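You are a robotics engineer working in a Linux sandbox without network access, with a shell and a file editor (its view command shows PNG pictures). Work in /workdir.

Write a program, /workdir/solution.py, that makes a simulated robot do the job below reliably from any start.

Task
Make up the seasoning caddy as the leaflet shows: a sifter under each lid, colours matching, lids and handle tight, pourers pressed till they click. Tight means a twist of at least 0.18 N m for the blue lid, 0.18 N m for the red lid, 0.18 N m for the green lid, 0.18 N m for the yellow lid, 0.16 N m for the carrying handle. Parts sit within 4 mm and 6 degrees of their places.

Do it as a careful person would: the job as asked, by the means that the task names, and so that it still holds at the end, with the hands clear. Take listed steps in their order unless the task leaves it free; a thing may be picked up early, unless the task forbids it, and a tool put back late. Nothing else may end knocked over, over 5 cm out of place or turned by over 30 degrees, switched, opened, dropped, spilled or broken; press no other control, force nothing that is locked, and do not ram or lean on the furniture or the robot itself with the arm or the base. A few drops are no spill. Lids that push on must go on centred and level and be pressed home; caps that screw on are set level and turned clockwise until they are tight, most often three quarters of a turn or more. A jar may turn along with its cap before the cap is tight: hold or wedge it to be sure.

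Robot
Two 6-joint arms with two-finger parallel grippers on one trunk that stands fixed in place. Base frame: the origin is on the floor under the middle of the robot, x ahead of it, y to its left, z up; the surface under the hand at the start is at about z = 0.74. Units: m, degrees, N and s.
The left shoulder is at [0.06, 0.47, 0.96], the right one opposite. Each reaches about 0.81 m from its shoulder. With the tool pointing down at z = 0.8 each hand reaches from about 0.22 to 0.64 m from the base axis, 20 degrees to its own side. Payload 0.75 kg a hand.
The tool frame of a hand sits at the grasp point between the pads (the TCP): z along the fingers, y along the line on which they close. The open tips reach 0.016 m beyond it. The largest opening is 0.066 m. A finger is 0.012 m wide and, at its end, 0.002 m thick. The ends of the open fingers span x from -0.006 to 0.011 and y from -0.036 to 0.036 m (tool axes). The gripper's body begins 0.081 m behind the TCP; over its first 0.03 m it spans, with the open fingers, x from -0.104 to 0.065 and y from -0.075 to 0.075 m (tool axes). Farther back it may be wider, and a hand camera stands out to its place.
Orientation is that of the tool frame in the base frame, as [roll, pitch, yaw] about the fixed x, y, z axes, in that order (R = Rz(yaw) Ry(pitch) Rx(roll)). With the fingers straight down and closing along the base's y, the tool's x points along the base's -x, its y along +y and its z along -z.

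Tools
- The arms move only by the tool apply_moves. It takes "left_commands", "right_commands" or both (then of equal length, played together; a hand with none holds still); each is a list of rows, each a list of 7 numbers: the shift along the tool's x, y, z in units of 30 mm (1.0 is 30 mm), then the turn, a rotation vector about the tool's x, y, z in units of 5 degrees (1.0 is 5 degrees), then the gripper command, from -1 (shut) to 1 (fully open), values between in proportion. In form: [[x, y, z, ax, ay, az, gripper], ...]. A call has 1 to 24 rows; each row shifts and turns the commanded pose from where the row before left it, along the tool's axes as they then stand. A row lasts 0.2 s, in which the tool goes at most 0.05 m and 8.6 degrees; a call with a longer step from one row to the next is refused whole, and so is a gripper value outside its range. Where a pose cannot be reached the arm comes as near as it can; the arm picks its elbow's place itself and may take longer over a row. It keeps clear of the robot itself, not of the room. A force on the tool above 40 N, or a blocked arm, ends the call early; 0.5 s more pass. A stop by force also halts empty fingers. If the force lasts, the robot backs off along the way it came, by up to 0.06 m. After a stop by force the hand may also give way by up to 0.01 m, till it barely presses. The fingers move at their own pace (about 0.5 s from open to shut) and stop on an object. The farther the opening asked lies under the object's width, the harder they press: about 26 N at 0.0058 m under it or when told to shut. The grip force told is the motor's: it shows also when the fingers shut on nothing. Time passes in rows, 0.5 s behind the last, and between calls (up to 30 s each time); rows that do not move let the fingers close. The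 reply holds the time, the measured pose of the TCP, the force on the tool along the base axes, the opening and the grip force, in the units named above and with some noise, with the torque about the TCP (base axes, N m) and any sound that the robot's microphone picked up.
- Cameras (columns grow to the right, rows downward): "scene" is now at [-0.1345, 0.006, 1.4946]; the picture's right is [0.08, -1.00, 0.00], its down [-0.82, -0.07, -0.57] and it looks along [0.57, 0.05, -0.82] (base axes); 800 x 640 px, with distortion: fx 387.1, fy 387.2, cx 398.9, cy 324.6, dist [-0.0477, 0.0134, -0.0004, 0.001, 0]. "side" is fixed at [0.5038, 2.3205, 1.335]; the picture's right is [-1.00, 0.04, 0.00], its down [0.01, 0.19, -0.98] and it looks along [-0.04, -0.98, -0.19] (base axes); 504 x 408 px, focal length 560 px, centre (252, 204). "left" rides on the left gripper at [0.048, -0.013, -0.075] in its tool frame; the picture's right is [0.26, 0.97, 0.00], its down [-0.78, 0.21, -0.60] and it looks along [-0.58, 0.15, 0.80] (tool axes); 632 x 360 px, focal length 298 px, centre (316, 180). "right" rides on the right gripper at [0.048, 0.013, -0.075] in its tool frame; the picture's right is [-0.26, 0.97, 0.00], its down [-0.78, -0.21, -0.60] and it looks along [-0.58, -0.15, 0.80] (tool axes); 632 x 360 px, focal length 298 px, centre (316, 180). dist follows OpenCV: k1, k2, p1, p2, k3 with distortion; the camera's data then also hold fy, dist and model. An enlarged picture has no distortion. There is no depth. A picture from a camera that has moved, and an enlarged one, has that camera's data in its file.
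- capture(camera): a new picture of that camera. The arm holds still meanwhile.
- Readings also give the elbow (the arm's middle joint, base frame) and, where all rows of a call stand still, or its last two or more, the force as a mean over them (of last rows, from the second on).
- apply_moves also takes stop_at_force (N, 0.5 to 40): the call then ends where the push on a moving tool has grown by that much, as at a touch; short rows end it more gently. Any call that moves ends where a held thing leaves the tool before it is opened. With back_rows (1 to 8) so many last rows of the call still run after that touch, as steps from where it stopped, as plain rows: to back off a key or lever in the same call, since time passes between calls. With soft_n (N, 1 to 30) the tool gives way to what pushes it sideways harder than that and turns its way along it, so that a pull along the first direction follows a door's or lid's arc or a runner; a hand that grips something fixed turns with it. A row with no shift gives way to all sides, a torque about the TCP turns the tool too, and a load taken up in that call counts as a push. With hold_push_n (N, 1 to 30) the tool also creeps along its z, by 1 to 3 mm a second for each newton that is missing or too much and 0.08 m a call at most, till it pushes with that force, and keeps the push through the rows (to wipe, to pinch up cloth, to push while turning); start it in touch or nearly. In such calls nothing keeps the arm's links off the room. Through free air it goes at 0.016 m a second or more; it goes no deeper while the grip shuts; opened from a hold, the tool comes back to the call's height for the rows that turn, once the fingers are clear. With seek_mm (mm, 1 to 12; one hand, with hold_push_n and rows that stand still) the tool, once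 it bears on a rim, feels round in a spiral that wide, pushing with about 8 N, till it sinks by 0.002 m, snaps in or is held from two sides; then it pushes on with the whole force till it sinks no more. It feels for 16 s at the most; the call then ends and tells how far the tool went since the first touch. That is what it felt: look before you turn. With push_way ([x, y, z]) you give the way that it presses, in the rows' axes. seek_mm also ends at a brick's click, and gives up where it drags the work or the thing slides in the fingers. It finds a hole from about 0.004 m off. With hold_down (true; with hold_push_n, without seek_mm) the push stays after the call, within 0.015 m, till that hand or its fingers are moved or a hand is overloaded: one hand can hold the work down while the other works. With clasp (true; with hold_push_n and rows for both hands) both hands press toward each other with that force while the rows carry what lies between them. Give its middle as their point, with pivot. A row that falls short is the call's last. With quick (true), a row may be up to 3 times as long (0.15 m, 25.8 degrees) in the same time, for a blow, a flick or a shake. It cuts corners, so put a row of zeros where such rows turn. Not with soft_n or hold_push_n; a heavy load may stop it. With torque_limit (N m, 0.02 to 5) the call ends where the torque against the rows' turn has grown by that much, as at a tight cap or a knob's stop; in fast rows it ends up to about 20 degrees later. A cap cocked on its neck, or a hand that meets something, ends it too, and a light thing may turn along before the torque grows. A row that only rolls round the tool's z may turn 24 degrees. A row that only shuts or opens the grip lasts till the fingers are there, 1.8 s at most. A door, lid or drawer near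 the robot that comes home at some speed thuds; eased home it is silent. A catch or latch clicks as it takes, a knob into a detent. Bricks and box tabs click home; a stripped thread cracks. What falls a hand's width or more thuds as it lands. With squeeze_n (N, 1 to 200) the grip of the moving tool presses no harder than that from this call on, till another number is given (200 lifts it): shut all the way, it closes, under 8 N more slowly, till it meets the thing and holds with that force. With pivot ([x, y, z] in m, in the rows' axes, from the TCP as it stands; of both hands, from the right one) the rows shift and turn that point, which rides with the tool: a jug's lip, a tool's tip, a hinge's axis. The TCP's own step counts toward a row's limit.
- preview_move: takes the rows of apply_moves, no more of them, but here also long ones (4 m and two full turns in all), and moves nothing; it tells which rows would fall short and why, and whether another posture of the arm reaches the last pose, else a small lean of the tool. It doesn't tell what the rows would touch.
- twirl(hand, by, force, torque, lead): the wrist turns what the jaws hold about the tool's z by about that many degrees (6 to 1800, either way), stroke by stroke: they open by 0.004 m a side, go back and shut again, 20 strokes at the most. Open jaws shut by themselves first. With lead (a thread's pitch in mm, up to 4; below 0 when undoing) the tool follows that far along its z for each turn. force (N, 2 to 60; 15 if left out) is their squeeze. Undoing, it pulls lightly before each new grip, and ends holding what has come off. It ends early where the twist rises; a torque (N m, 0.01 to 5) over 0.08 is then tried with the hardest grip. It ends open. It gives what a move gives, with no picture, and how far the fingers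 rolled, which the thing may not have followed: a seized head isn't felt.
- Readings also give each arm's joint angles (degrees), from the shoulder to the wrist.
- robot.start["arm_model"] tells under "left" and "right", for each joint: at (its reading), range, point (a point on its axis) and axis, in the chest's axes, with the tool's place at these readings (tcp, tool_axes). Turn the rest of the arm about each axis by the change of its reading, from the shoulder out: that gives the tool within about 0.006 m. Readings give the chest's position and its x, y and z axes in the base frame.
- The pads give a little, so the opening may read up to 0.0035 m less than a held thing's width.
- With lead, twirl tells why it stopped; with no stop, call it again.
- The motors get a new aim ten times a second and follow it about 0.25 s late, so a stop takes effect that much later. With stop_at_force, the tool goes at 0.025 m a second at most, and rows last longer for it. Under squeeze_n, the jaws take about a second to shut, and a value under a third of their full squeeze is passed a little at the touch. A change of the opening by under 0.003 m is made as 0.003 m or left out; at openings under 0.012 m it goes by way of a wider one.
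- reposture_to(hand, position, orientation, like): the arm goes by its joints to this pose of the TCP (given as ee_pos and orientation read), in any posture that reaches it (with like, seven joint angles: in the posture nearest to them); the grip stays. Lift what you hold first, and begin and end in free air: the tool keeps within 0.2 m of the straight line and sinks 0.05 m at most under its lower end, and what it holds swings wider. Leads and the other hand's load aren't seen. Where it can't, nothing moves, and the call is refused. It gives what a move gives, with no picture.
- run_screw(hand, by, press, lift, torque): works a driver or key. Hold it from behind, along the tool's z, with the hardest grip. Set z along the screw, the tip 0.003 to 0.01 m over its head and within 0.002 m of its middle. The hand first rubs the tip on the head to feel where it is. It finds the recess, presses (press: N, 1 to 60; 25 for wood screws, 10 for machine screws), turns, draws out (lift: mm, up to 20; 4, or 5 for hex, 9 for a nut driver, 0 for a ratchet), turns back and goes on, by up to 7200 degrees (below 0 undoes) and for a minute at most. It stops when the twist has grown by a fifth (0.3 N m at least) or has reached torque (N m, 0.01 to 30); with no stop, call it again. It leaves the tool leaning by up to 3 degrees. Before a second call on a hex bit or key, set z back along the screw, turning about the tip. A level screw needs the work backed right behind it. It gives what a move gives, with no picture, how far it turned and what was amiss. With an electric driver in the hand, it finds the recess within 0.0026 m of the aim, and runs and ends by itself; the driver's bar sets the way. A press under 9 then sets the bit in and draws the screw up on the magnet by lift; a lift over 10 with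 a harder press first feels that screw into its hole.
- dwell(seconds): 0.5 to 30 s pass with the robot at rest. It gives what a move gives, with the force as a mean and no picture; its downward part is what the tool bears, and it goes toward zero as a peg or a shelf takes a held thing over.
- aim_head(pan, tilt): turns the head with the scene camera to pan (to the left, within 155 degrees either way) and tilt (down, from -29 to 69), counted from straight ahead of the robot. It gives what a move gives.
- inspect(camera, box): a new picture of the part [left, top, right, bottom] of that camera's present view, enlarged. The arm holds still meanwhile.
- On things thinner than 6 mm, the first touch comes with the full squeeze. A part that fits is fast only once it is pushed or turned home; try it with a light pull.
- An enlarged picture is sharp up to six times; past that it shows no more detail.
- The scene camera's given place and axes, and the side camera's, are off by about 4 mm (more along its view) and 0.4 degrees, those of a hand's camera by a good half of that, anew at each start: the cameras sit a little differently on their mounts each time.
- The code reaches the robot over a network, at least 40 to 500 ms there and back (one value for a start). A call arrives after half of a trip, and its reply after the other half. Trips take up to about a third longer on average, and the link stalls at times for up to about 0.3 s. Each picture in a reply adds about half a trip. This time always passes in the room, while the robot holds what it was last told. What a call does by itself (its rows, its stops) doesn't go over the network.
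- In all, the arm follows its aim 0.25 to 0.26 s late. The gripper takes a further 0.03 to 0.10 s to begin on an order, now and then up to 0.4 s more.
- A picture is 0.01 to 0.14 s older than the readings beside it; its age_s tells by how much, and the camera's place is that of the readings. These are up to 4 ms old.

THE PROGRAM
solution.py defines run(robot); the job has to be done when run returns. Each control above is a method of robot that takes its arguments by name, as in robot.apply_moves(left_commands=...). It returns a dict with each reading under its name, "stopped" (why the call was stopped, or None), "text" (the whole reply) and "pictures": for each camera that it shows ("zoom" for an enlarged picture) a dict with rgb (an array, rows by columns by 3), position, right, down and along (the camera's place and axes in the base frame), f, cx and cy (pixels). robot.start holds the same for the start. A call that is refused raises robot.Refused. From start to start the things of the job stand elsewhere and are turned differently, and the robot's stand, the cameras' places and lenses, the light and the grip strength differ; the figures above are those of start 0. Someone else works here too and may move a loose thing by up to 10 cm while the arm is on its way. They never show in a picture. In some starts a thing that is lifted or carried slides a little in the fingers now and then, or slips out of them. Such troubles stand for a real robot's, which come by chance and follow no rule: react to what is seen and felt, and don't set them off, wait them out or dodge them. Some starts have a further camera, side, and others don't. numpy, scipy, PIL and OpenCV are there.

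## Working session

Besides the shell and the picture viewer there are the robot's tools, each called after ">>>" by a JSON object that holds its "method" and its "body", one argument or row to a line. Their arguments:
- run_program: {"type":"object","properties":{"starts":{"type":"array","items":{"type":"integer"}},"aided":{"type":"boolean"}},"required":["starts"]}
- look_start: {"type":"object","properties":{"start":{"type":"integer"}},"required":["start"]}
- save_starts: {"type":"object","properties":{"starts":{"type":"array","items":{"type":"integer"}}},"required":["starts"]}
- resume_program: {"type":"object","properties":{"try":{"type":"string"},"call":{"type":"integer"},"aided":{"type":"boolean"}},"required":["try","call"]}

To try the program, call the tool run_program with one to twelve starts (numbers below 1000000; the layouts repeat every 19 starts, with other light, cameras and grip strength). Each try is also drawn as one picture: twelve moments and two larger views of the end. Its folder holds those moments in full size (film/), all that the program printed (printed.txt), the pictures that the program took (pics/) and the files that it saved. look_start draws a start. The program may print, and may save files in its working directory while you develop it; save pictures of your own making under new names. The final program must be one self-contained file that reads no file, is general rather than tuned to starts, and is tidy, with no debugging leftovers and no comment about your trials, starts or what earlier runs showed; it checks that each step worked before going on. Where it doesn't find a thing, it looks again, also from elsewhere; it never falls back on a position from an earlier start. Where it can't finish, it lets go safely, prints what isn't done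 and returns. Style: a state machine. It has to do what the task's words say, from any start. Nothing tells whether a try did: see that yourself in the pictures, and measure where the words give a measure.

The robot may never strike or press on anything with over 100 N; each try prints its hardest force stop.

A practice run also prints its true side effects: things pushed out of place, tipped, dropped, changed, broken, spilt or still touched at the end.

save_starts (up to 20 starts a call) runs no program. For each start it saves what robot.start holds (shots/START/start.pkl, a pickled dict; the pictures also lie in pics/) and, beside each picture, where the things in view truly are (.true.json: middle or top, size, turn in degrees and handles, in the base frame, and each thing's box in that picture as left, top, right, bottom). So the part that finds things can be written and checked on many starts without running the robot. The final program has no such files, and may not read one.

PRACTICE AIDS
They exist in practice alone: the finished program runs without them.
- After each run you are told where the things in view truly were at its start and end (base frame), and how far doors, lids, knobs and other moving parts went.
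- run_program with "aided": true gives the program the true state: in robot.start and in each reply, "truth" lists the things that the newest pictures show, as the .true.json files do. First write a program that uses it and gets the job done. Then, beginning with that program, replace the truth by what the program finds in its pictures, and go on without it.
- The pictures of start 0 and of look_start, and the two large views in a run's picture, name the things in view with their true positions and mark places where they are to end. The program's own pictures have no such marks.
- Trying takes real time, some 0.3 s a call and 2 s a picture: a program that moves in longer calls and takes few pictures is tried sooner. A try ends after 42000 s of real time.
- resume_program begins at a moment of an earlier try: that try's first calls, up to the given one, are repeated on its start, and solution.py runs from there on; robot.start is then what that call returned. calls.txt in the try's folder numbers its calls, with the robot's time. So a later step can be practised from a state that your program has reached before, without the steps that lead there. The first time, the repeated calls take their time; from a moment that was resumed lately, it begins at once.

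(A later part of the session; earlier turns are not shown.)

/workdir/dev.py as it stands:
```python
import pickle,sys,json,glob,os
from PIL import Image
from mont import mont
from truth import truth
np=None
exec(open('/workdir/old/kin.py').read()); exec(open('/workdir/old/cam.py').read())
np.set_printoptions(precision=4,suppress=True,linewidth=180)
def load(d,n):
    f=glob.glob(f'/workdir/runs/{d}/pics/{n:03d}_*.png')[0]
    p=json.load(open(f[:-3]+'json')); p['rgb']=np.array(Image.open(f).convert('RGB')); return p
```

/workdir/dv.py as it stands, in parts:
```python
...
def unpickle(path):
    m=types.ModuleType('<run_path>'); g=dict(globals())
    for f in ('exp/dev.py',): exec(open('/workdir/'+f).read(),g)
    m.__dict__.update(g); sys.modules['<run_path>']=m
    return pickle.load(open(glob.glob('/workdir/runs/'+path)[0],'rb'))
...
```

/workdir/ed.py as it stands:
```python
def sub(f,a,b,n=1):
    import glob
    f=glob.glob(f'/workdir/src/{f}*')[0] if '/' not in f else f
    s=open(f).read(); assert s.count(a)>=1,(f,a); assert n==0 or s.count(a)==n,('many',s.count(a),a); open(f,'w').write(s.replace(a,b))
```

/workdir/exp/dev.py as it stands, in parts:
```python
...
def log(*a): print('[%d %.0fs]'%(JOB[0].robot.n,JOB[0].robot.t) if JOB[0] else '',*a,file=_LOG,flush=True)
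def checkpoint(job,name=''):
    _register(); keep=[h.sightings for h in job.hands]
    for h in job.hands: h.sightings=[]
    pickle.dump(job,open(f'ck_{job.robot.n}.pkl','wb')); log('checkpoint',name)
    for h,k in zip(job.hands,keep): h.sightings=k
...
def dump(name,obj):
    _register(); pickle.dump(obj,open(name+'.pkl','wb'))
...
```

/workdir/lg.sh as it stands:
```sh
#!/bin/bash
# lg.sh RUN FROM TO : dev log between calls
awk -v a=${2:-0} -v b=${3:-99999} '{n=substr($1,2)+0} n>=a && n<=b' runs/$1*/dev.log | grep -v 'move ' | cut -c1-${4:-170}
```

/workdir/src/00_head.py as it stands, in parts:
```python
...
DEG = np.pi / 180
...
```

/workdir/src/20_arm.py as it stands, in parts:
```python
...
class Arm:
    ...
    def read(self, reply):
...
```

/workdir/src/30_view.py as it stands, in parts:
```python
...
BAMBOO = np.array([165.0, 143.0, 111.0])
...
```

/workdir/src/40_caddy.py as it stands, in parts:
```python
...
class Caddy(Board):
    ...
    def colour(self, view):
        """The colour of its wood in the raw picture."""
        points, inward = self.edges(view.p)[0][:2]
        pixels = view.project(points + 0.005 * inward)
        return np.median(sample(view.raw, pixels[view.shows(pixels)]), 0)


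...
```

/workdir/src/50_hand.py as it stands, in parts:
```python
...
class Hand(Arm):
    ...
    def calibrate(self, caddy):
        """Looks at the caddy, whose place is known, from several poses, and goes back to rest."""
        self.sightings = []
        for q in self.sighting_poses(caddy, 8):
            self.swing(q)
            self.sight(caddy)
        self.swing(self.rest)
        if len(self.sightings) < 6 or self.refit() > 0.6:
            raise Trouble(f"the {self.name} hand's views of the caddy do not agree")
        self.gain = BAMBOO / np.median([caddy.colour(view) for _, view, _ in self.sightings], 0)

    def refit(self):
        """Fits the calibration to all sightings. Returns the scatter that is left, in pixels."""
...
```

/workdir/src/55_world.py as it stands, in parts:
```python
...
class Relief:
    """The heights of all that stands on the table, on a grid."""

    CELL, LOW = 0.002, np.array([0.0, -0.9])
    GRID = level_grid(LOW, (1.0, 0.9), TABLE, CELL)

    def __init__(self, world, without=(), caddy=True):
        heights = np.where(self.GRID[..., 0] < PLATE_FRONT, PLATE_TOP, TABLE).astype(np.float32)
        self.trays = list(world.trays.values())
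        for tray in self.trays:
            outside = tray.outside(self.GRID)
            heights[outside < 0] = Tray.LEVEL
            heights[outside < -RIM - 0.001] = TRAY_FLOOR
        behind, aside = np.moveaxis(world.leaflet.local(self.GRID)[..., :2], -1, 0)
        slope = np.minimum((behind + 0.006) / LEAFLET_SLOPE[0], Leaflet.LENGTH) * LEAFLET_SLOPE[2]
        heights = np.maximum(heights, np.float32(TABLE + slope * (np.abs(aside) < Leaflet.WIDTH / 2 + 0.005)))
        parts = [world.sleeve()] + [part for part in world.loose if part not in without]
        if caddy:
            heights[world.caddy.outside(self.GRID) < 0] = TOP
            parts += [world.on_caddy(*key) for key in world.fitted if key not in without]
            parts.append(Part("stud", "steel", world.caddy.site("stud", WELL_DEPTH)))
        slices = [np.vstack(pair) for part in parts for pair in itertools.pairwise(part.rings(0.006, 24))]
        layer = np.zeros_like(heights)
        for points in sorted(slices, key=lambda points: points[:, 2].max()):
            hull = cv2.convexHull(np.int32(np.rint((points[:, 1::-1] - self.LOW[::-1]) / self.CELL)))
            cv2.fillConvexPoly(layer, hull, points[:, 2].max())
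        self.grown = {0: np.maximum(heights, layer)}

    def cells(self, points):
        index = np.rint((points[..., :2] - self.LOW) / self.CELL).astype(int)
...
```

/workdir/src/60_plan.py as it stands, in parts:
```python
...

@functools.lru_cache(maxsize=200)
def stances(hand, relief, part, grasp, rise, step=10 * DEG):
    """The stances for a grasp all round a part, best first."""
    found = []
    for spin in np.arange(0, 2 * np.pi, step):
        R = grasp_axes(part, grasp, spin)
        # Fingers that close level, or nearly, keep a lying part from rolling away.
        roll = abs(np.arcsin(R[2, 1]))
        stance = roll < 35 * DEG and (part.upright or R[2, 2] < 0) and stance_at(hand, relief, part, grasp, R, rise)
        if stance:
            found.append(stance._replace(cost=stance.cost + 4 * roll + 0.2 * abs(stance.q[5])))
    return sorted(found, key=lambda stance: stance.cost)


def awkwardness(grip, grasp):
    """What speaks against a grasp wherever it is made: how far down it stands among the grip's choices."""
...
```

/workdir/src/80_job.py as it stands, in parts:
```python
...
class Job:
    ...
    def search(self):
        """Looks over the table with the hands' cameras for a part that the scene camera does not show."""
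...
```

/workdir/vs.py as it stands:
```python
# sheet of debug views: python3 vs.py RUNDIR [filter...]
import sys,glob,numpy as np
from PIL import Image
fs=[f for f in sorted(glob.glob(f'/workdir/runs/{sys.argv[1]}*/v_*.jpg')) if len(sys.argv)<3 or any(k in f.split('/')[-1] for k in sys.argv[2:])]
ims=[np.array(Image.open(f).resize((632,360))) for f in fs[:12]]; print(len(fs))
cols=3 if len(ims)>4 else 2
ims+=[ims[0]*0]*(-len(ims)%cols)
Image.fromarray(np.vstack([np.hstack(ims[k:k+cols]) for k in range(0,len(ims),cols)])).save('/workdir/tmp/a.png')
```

View /workdir/runs/047_start46/film.png

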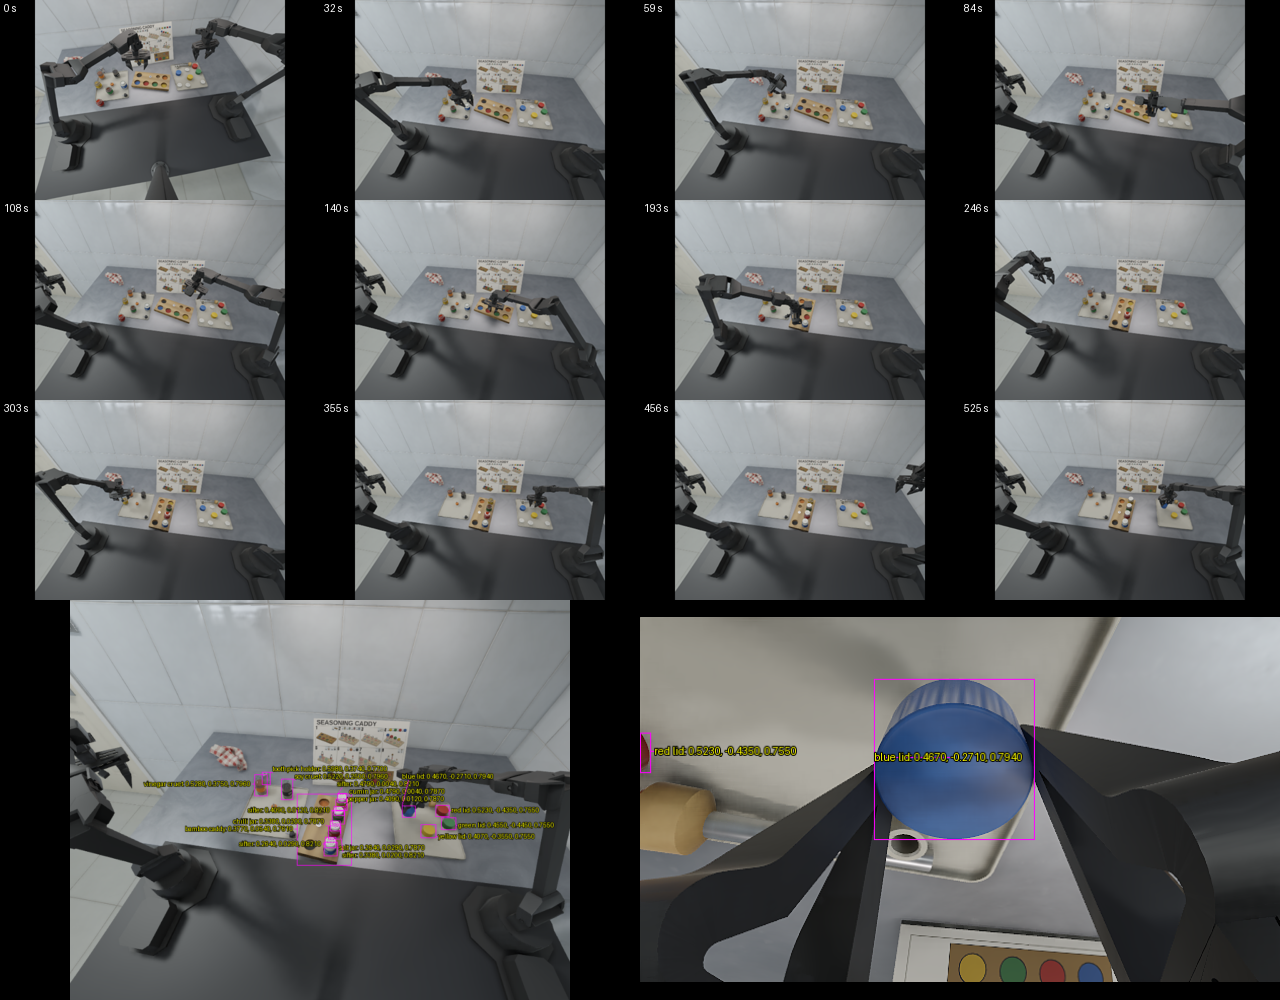

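```bash
cd /workdir && rm -rf runs/0[0-3][0-9]_*/ck_*.pkl.bak; python3 - <<'E'
from ed import sub
sub('60','''@functools.lru_cache(maxsize=200)
def stances(hand, relief, part, grasp, rise, step=10 * DEG):
    """The stances for a grasp all round a part, best first."""
    found = []
''','''def stances(hand, relief, part, grasp, rise, step=10 * DEG):
    """The stances for a grasp all round a part, best first."""
    key, found = (hand, part, grasp, rise, step), []
    if key in relief.stances:
        return relief.stances[key]
''')
sub('60','''    return sorted(found, key=lambda stance: stance.cost)


def awkwardness''','''    return relief.stances.setdefault(key, sorted(found, key=lambda stance: stance.cost))


def awkwardness''')
sub('55','''        self.grown = {0: np.maximum(heights, layer)}
''','''        self.grown = {0: np.maximum(heights, layer)}
        self.stances = {}
''')
sub('55','''    """The heights of all that stands on the table, on a grid."""''','''    """The heights of all that stands on the table, on a grid; and the stances found among them so far."""''')
sub('50','''        self.gain = BAMBOO / np.median([caddy.colour(view) for _, view, _ in self.sightings], 0)
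''','''        self.gain = BAMBOO / np.median([caddy.colour(view) for _, view, _ in self.sightings], 0)
        self.sightings = []
''')
s=open('exp/dev.py').read()
s=s.replace("log('checkpoint',name)","log('checkpoint',name,'%dMB'%(__import__('resource').getrusage(0).ru_maxrss//1024))")
s=s.replace("pickle.dump(job,open(f'ck_{job.robot.n}.pkl','wb'))","wide=job.eye.wide; job.eye.wide=copy.copy(wide); job.eye.wide.rgb=job.eye.wide.hidden=job.eye.wide.raw=None; pickle.dump(job,open(f'ck_{job.robot.n}.pkl','wb')); job.eye.wide=wide")
open('exp/dev.py','w').write(s)
E
python3 t57.py | tail -1; ./lg.sh 047_start41 590 680 170; ./lg.sh 047_start43 325 375 170;  ./lg.sh 047_start40 770 805 170
```

```text
dry rss 167 max 234 traced peak 0
[592 1162s]     ease Fz 4.4 twists [0.44]
[603 1179s]   seated green lid r57 [-0.81  0.48 -6.56] [-0.09 -0.8 ] plain 0.86 TRUE-est [-0.9 -4.6  1.3] tilt 0/1
[608 1188s]   caddy scene True [-1.02  0.4   0.9 ] [390.46 110.03  -5.5 ]
[608 1188s] checkpoint fetch yellow lid
[611 1199s]   refind yellow lid [-0.62 -0.31 -0.93] turn 0 plain 0.79 TRUE-est [ 0.9 -4.8  0.4] tilt 0/0
[616 1205s] checkpoint place yellow lid
[618 1209s]   load yellow lid shift [-0.36  0.07  0.45] axis [-0.2  -0.21  0.12] clar 0.74 w 45.5 ang 30 TRUE-est [-0.2 -4.1  0.4] tilt 0/0 True
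[618 1209s]       stack moved [-0.9 -2. ] REL lid r 0.6 -0.1
[620 1210s]   load yellow lid shift [-0.06 -0.01  0.06] axis [ 0.09 -0.05 -0.05] clar 0.75 w 45.5 ang 30 TRUE-est [-0.1 -3.9  1. ] tilt 0/0 True
[620 1210s]       stack moved [0.9 0.2] REL lid r 1.3 -0.5
[626 1215s]   load yellow lid shift [ 0.14 -0.12  0.2 ] axis [-0.78  0.87  0.47] clar 0.75 w 45.5 ang 30 TRUE-est [ 0.3 -4.8  0.8] tilt 1/1 True
[630 1220s]   seated yellow lid r30 [ 0.9   0.49 -0.1 ] [-0.92 -0.19] plain 0.82 TRUE-est [ 0.9 -4.3  0.8] tilt 0/1
[630 1220s] checkpoint screw yellow lid
[636 1238s]   caddy hand True [ 1.22 -2.08  0.28] [390.66 107.51  -5.37]
[636 1238s]   seated yellow lid l30 [-0.18 -0.34  0.24] [-1.06  0.09] plain 0.69 TRUE-est [-0.2 -2.4  0.5] tilt 0/1
[636 1238s]   turn left tilt 30 x22 open 63 to go 6.6 9.0
[637 1240s] TROUBLE screw yellow lid the left hand cannot reach
[637 1240s] checkpoint recover yellow lid
[638 1240s]     ease Fz -1.8 twists []
[647 1252s]   caddy scene True [-0.07  2.31 -0.13] [390.59 109.83  -5.5 ]
[650 1265s]   caddy hand True [-1.22 -0.14 -0.18] [389.37 109.69  -5.68]
[650 1265s]   seated yellow lid l10 [ 0.35 -0.    0.53] [-0.84  0.49] plain 0.80 TRUE-est [ 0.8 -4.4  0.2] tilt 0/1
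[650 1265s] checkpoint screw yellow lid
[652 1270s]   caddy hand True [ 0.96 -1.72  0.14] [390.33 107.97  -5.53]
[652 1270s]   seated yellow lid l20 [-0.03  0.   -0.02] [-1.01 -0.36] plain 0.80 TRUE-est [-0.1 -2.9  0.7] tilt 0/1
[652 1270s]   turn left tilt 20 x21 open 63 to go 6.4 9.0
[660 1282s]     ease Fz 14.9 twists []
[667 1296s]     ease Fz 15.7 twists []
[673 1310s]     ease Fz 14.8 twists []
[679 1323s]     ease Fz 15.5 twists []
[333 666s]     ease Fz 8.1 twists []
[342 694s]     ease Fz 4.1 twists []
[350 720s]     ease Fz 6.2 twists []
[357 741s]   caddy hand False [0. 0. 0.] [394.52  63.92 348.03]
[357 741s]   seated blue lid l0 the left camera does not make out the caddy
[357 741s] TROUBLE screw blue lid the left camera does not make out the caddy
[357 741s] checkpoint recover blue lid
[358 743s]     ease Fz 2.9 twists []
[368 757s]   caddy scene True [0.51 0.22 0.12] [395.03  64.14 348.15]
[371 777s]   seated blue lid l0 [-0.7   2.38 -4.6 ] [ 0.56 -0.68] plain 0.76 TRUE-est [10.  -5.8 -0.7] tilt 0/1
[371 777s] checkpoint screw blue lid
[773 1589s]   caddy scene True [ 0.04 -1.4   0.32] [397.02  78.47 351.69]
[773 1589s] checkpoint fetch black cruet
[775 1602s]   refind black cruet [ 0.92  0.18 -0.03] turn 0 plain 0.87 TRUE-est [-7.   2.5  0.2] tilt 0/0
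[780 1609s] checkpoint place black cruet
[781 1611s] TEXT ['stopped in row 4 (left hand): the held thing left the tool; the commanded pose is now the measured one']
[781 1611s] TROUBLE place black cruet the left hand was stopped: stopped in row 4 (left hand): the held thing left the tool; the commanded pose is now the measured one
[781 1611s] checkpoint recover black cruet
[782 1612s]     ease Fz 0.7 twists []
[791 1623s]   caddy scene True [-0.  0.  0.] [397.02  78.47 351.69]
[791 1623s] checkpoint fetch black cruet
[793 1636s]   refind black cruet [ 0.78  1.07 -0.05] turn 0 plain 0.81 TRUE-est [-6.8  0.8  0.1] tilt 0/0
[798 1643s] checkpoint place black cruet
[800 1648s]   load black cruet shift [-0.83  0.46 -0.19] axis [ 0.37 -0.08 -0.13] clar 0.71 w 42.8 ang 20 TRUE-est [-5.7  1.   0.5] tilt 0/0 True
[800 1648s]        REL cruet l -0.3 0.1
[802 1650s]   load black cruet shift [-0.01  0.15  0.68] axis [-0.16 -0.04  0.06] clar 0.73 w 42.8 ang 20 TRUE-est [-6.   1.4  1.4] tilt 1/0 True
[802 1650s]        REL cruet l -0.5 -0.3
```

```bash
cd /workdir && ./lg.sh 047_start43 296 332 170; ./lg.sh 047_start43 371 420 170; python3 vs.py 047_start43 0357 0371 032
```

```text
[297 581s]   caddy scene True [ 0.55  0.45 -0.08] [395.08  64.28 348.09]
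[297 581s] checkpoint fetch blue lid
[299 601s]   refind blue lid [-0.22  0.03 -0.3 ] turn 0 plain 0.73 TRUE-est [11.8 -6.  -0.4] tilt 0/0
[305 609s] checkpoint place blue lid
[307 613s]   load blue lid shift [-1.43  0.36 -0.59] axis [1.46 0.15 0.01] clar 0.68 w 45.4 ang 0 TRUE-est [11.2 -5.7 -0.2] tilt 1/1 True
[307 613s]       stack moved [-0.  0.] REL lid r 0.3 -0.3
[309 614s]   load blue lid shift [-0.12  0.01  0.11] axis [ 0.24 -0.08  0.01] clar 0.68 w 45.4 ang 0 TRUE-est [10.9 -6.1 -0.1] tilt 1/1 True
[309 614s]       stack moved [0. 0.] REL lid r -0.0 -0.2
[312 618s]   load blue lid shift [ 0.01  0.01 -0.31] axis [ 0.46 -0.06  0.01] clar 0.65 w 45.4 ang 0 TRUE-est [11.9 -5.7 -0. ] tilt 1/1 True
[316 624s]   seated blue lid r0 [-0.15 -0.78  0.96] [-0.22  0.01] plain 0.71 TRUE-est [11.1 -5.8 -0.3] tilt 0/0
[316 624s] checkpoint screw blue lid
[322 644s]   seated blue lid l0 [ 0.63 -0.04  1.11] [0.34 0.31] plain 0.73 TRUE-est [10.5 -5.5 -0.4] tilt 0/0
[322 644s]   turn left tilt 0 x45 open 63 to go 7.5 9.0
[371 777s]   seated blue lid l0 [-0.7   2.38 -4.6 ] [ 0.56 -0.68] plain 0.76 TRUE-est [10.  -5.8 -0.7] tilt 0/1
[371 777s] checkpoint screw blue lid
[378 800s]   seated blue lid r0 [ 0.14  1.   -4.29] [0.86 0.66] plain 0.70 TRUE-est [ 9.7 -6.9 -1. ] tilt 0/1
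[378 800s]   turn right tilt 0 x45 open 63 to go 2.1 9.0
[389 823s]     ease Fz 7.2 twists []
[396 843s]   seated blue lid r0 [ 1.9  -1.42 -4.24] [0.21 0.01] plain 0.71 TRUE-est [10.1 -6.4 -1.1] tilt 0/0
[396 843s]   turn right tilt 0 x45 open 63 to go 2.2 13.0
[407 867s]     ease Fz 10.2 twists []
[414 887s]   seated blue lid r0 [ 1.94 -1.87 -4.96] [0.03 0.02] plain 0.71 TRUE-est [10.1 -6.9 -0.3] tilt 0/0
[414 887s] checkpoint tighten blue lid
4
```

View /workdir/tmp/a.png

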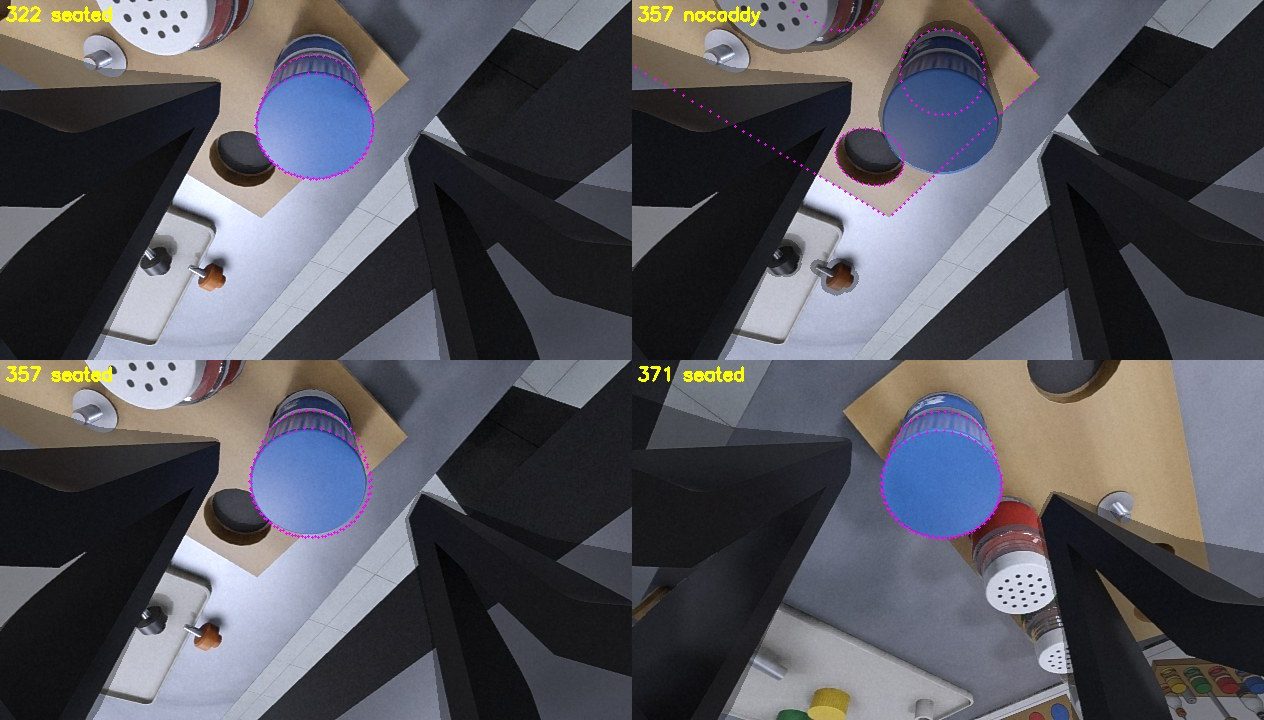

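```bash
cd /workdir && cat > t58.py <<'E'
import re,glob,sys,numpy as np
from collections import defaultdict
pl=defaultdict(list); cl=defaultdict(list); rel=defaultdict(list); rf=defaultdict(list); off=defaultdict(list)
for run in sorted(sum((glob.glob(f'runs/{r}_*') for r in sys.argv[1].split(',')),[])):
    L=open(run+'/dev.log').read().split('\n'); blocks=[]; mb=0
    for l in L:
        m=re.search(r'checkpoint (\w+) (.*)',l)
        if m: blocks.append([m[1],re.sub(r' \d+MB','',m[2]),[]]); mm=re.search(r'(\d+)MB',l); mb=int(mm[1]) if mm else 0
        elif blocks: blocks[-1][2].append(l)
        m=re.search(r'seated (?:\w+ )?(\w+) [lr]-?\d+ \[([^\]]*)\] \[([^\]]*)\] plain (\S+)',l)
        if m:
            pl[m[1]].append(float(m[4]))
            if blocks and blocks[-1][0]=='place': x=list(map(float,m[2].split())); off[m[1]].append([np.hypot(*x[:2]),x[2],np.hypot(*map(float,m[3].split()))])
        m=re.search(r' load (?:\w+ )?(\w+) shift.*clar (\S+)',l)
        if m: cl[m[1]].append(float(m[2]))
        m=re.search(r'refind (?:\w+ )?(\w+) \[.*plain (\S+)',l)
        if m: rf[m[1]].append(float(m[2]))
        m=re.search(r'REL (\w+) \w (\S+) (\S+)',l)
        if m: rel[m[1]].append([float(m[2]),float(m[3])])
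    out=[]
    for st,name,ls in blocks:
        if st=='tighten' or st=='screw' and 'handle' in name:
            tw=[[float(x) for x in re.search(r'twists \[([^\]]*)\]',l)[1].split()] for l in ls if 'twists' in l and ']' in l.split('twists')[1]]; tw=[t for t in tw if t]
            z=[float(re.search(r'\[([^\]]*)\]',l.split('seated')[1])[1].split()[2]) for l in ls if 'seated' in l and 'plain' in l]
            if tw and z: f=sum(tw,[]); out.append('%s %.2f|%s z%.1f'%(name[0],f[0],','.join('%.2f'%x for x in f[1:][-4:]).replace('0.','.'),z[-1]+(6.4 if st=='tighten' else 5)))
        if st=='place':
            n=sum('ease' in l for l in ls); k=sum(' load ' in l for l in ls)
            if k>4: out.append('<%s looks %d pushes %d>'%(name,k,n))
    print(run[-2:],mb,' '.join(out))
for name,d in (('seated',pl),('load',cl),('refind',rf)): print(name,' '.join('%s %.2f/%.2f'%(k,min(v),np.percentile(v,10)) for k,v in d.items()))
print('REL',' '.join('%s %s±%s'%(k,np.mean(v,0).round(1),np.std(v,0).round(1)) for k,v in rel.items()))
print('check max xy,z,tilt',' '.join('%s %s'%(k,np.max(v,0).round(1)) for k,v in off.items()))
E
python3 t58.py 046,047
```

```text
44 0 b 0.01|.72,.79 z0.6 r 0.04|.74,.76 z0.1 g 0.07|.99,1.02 z-0.7 y -0.09|.68,.84 z0.4 <orange cruet looks 6 pushes 2> <black pourer looks 19 pushes 6>
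45 0 b 0.07|.57,.77 z0.5 r 0.11|.50,.51 z-0.0 g 0.10|.60,.33 z0.5 y 0.23|.79,.45 z0.8 h 0.08|.15,.30,.44,.57 z0.0
51 0 b 0.03|.66,.32,.34 z-0.1 r 0.06|.48,.64 z0.0 g 0.09|.58,.50 z0.1 y 0.04|.41,.35 z-0.2 <orange cruet looks 6 pushes 1> <black pourer looks 22 pushes 6> h 0.10|.19,.24,.45,.38 z0.3
61 0 b 0.04|.71,.72 z0.7 r 0.02|.28,.60,.57 z0.6 g 0.04|.69,.82 z0.8 y 0.09|.51,.49 z0.6 h 0.10|.12,.20,.40,.47 z0.2
40 0 b 0.01|.39,.94 z-0.5 r 0.01|.59,.63 z-0.5 g 0.05|.53,.52 z-0.4 y 0.03|.53,.58 z1.2 h 0.07|.15,.16,.36,.55 z0.2
41 0 b 0.02|.57,.71 z0.4 r 0.04|.58,.59 z0.2 g 0.03|.39,.44 z-0.2 y 0.07|.55,.70 z-0.8 <handle looks 9 pushes 2> h 0.08|.12,.30,.45,.54 z0.3
43 0 b 0.04|.93,.82 z1.4 r 0.06|.63,.77 z-0.6 g 0.05|.66,.69 z-1.5 y 0.06|.78,.92 z-0.4 <handle looks 6 pushes 1> h 0.10|.16,.30,.44,.59 z0.5
46 0 
48 0 b 0.07|.75,.62 z0.3 r 0.06|.69,.41 z-1.2 g 0.08|.60,.62 z0.8 y 0.11|.46,.47 z0.7 h 0.10|.16,.12,.37,.35 z0.7
49 0 <sifter on the yellow jar looks 6 pushes 1> b 0.00|.69,.73 z0.4 r 0.04|.62,.65 z-1.4 g 0.02|.54,.56 z-0.2 y 0.05|.66,.64 z0.2 h 0.07|.21,.13,.39,.49 z-0.0
53 0 b 0.12|.75,.74 z1.3 r 0.07|.71,.35 z1.8 g 0.05|.37,.35 z-0.8 y 0.21|1.06,.96 z1.3 h 0.10|.08,.15,.38,.53 z0.6
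57 0 <sifter on the yellow jar looks 6 pushes 1> b 0.05|.29,.48,.39 z0.5 r 0.11|.70,.79 z-0.3 g 0.08|.63,.60 z0.0 y 0.07|.71,1.02 z0.2 h 0.15|.16,.39,.32,.43 z0.5
seated jar 0.74/0.78 sifter 0.90/0.94 lid 0.62/0.68 cruet 0.67/0.70 pourer 0.47/0.66 holder 0.59/0.62 handle 0.56/0.58
load jar 0.71/0.76 sifter 0.76/0.82 lid 0.58/0.64 cruet 0.63/0.67 pourer 0.44/0.61 holder 0.52/0.59 handle 0.57/0.61
refind jar 0.70/0.82 sifter 0.79/0.87 lid 0.64/0.70 cruet 0.76/0.78 pourer 0.75/0.76 holder 0.70/0.74 handle 0.52/0.58
REL jar [0.2 0.1]±[0.9 0.7] sifter [0.1 0.1]±[0.6 0.6] lid [0.2 0.1]±[0.6 0.5] cruet [ 0.8 -0. ]±[1.3 0.7] holder [ 0.1 -0.4]±[0.4 0.6]
check max xy,z,tilt jar [1.9 1.2 0.7] sifter [1.9 0.4 0.9] lid [2.5 1.7 1.8] cruet [2.8 1.3 0.8] pourer [2.7 0.2 0.7] holder [1.1 0.6 0.5] handle [1.  1.1 0.3]
```

```bash
cd /workdir && ls && wc -l src/* && cat build.py && free -m && df -h . | tail -1
```

```text
build.py
cal1.py
cal2.py
cal3.py
dev.py
dims.py
dv.py
ed.py
exp
fl.py
lg.sh
mont.py
old
pics
res.sh
runs
shots
shw.py
solution.py
src
start0
t1.py
t10.py
t11.py
t2.py
t20.py
t21.py
t22.py
t23.py
t24.py
t25.py
t26.py
t27.py
t28.py
t29.py
t3.py
t30.py
t31.py
t32.py
t33.py
t34.py
t35.py
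t36.py
t37.py
t38.py
t39.py
t4.py
t40.py
t41.py
t42.py
t43.py
t44.py
t45.py
t46.py
t47.py
t48.py
t5.py
t50.py
t51.py
t52.py
t53.py
t54.py
t55.py
t56.py
t57.py
t58.py
t6.py
t7.py
t8.py
t9.py
tmp
truth.py
vs.py
    25 src/00_head.py
    93 src/10_geom.py
   243 src/20_arm.py
   242 src/30_view.py
   139 src/40_caddy.py
   241 src/45_parts.py
   307 src/50_hand.py
   141 src/55_world.py
   342 src/60_plan.py
   142 src/70_eye.py
   483 src/80_job.py
  2398 total
import sys,glob
src=''.join(open(f).read() for f in sorted(glob.glob('/workdir/src/*.py')))
for f in sys.argv[1:]: src+='\n\n'+open(f).read()
open('/workdir/solution.py','w').write(src.rstrip()+'\n')
compile(src,'solution.py','exec')
               total        used        free      shared  buff/cache   available
Mem:            3984         345        3465          13         408        3639
Swap:              0           0           0
/dev/vda        252G   16G   66G  19% /
```

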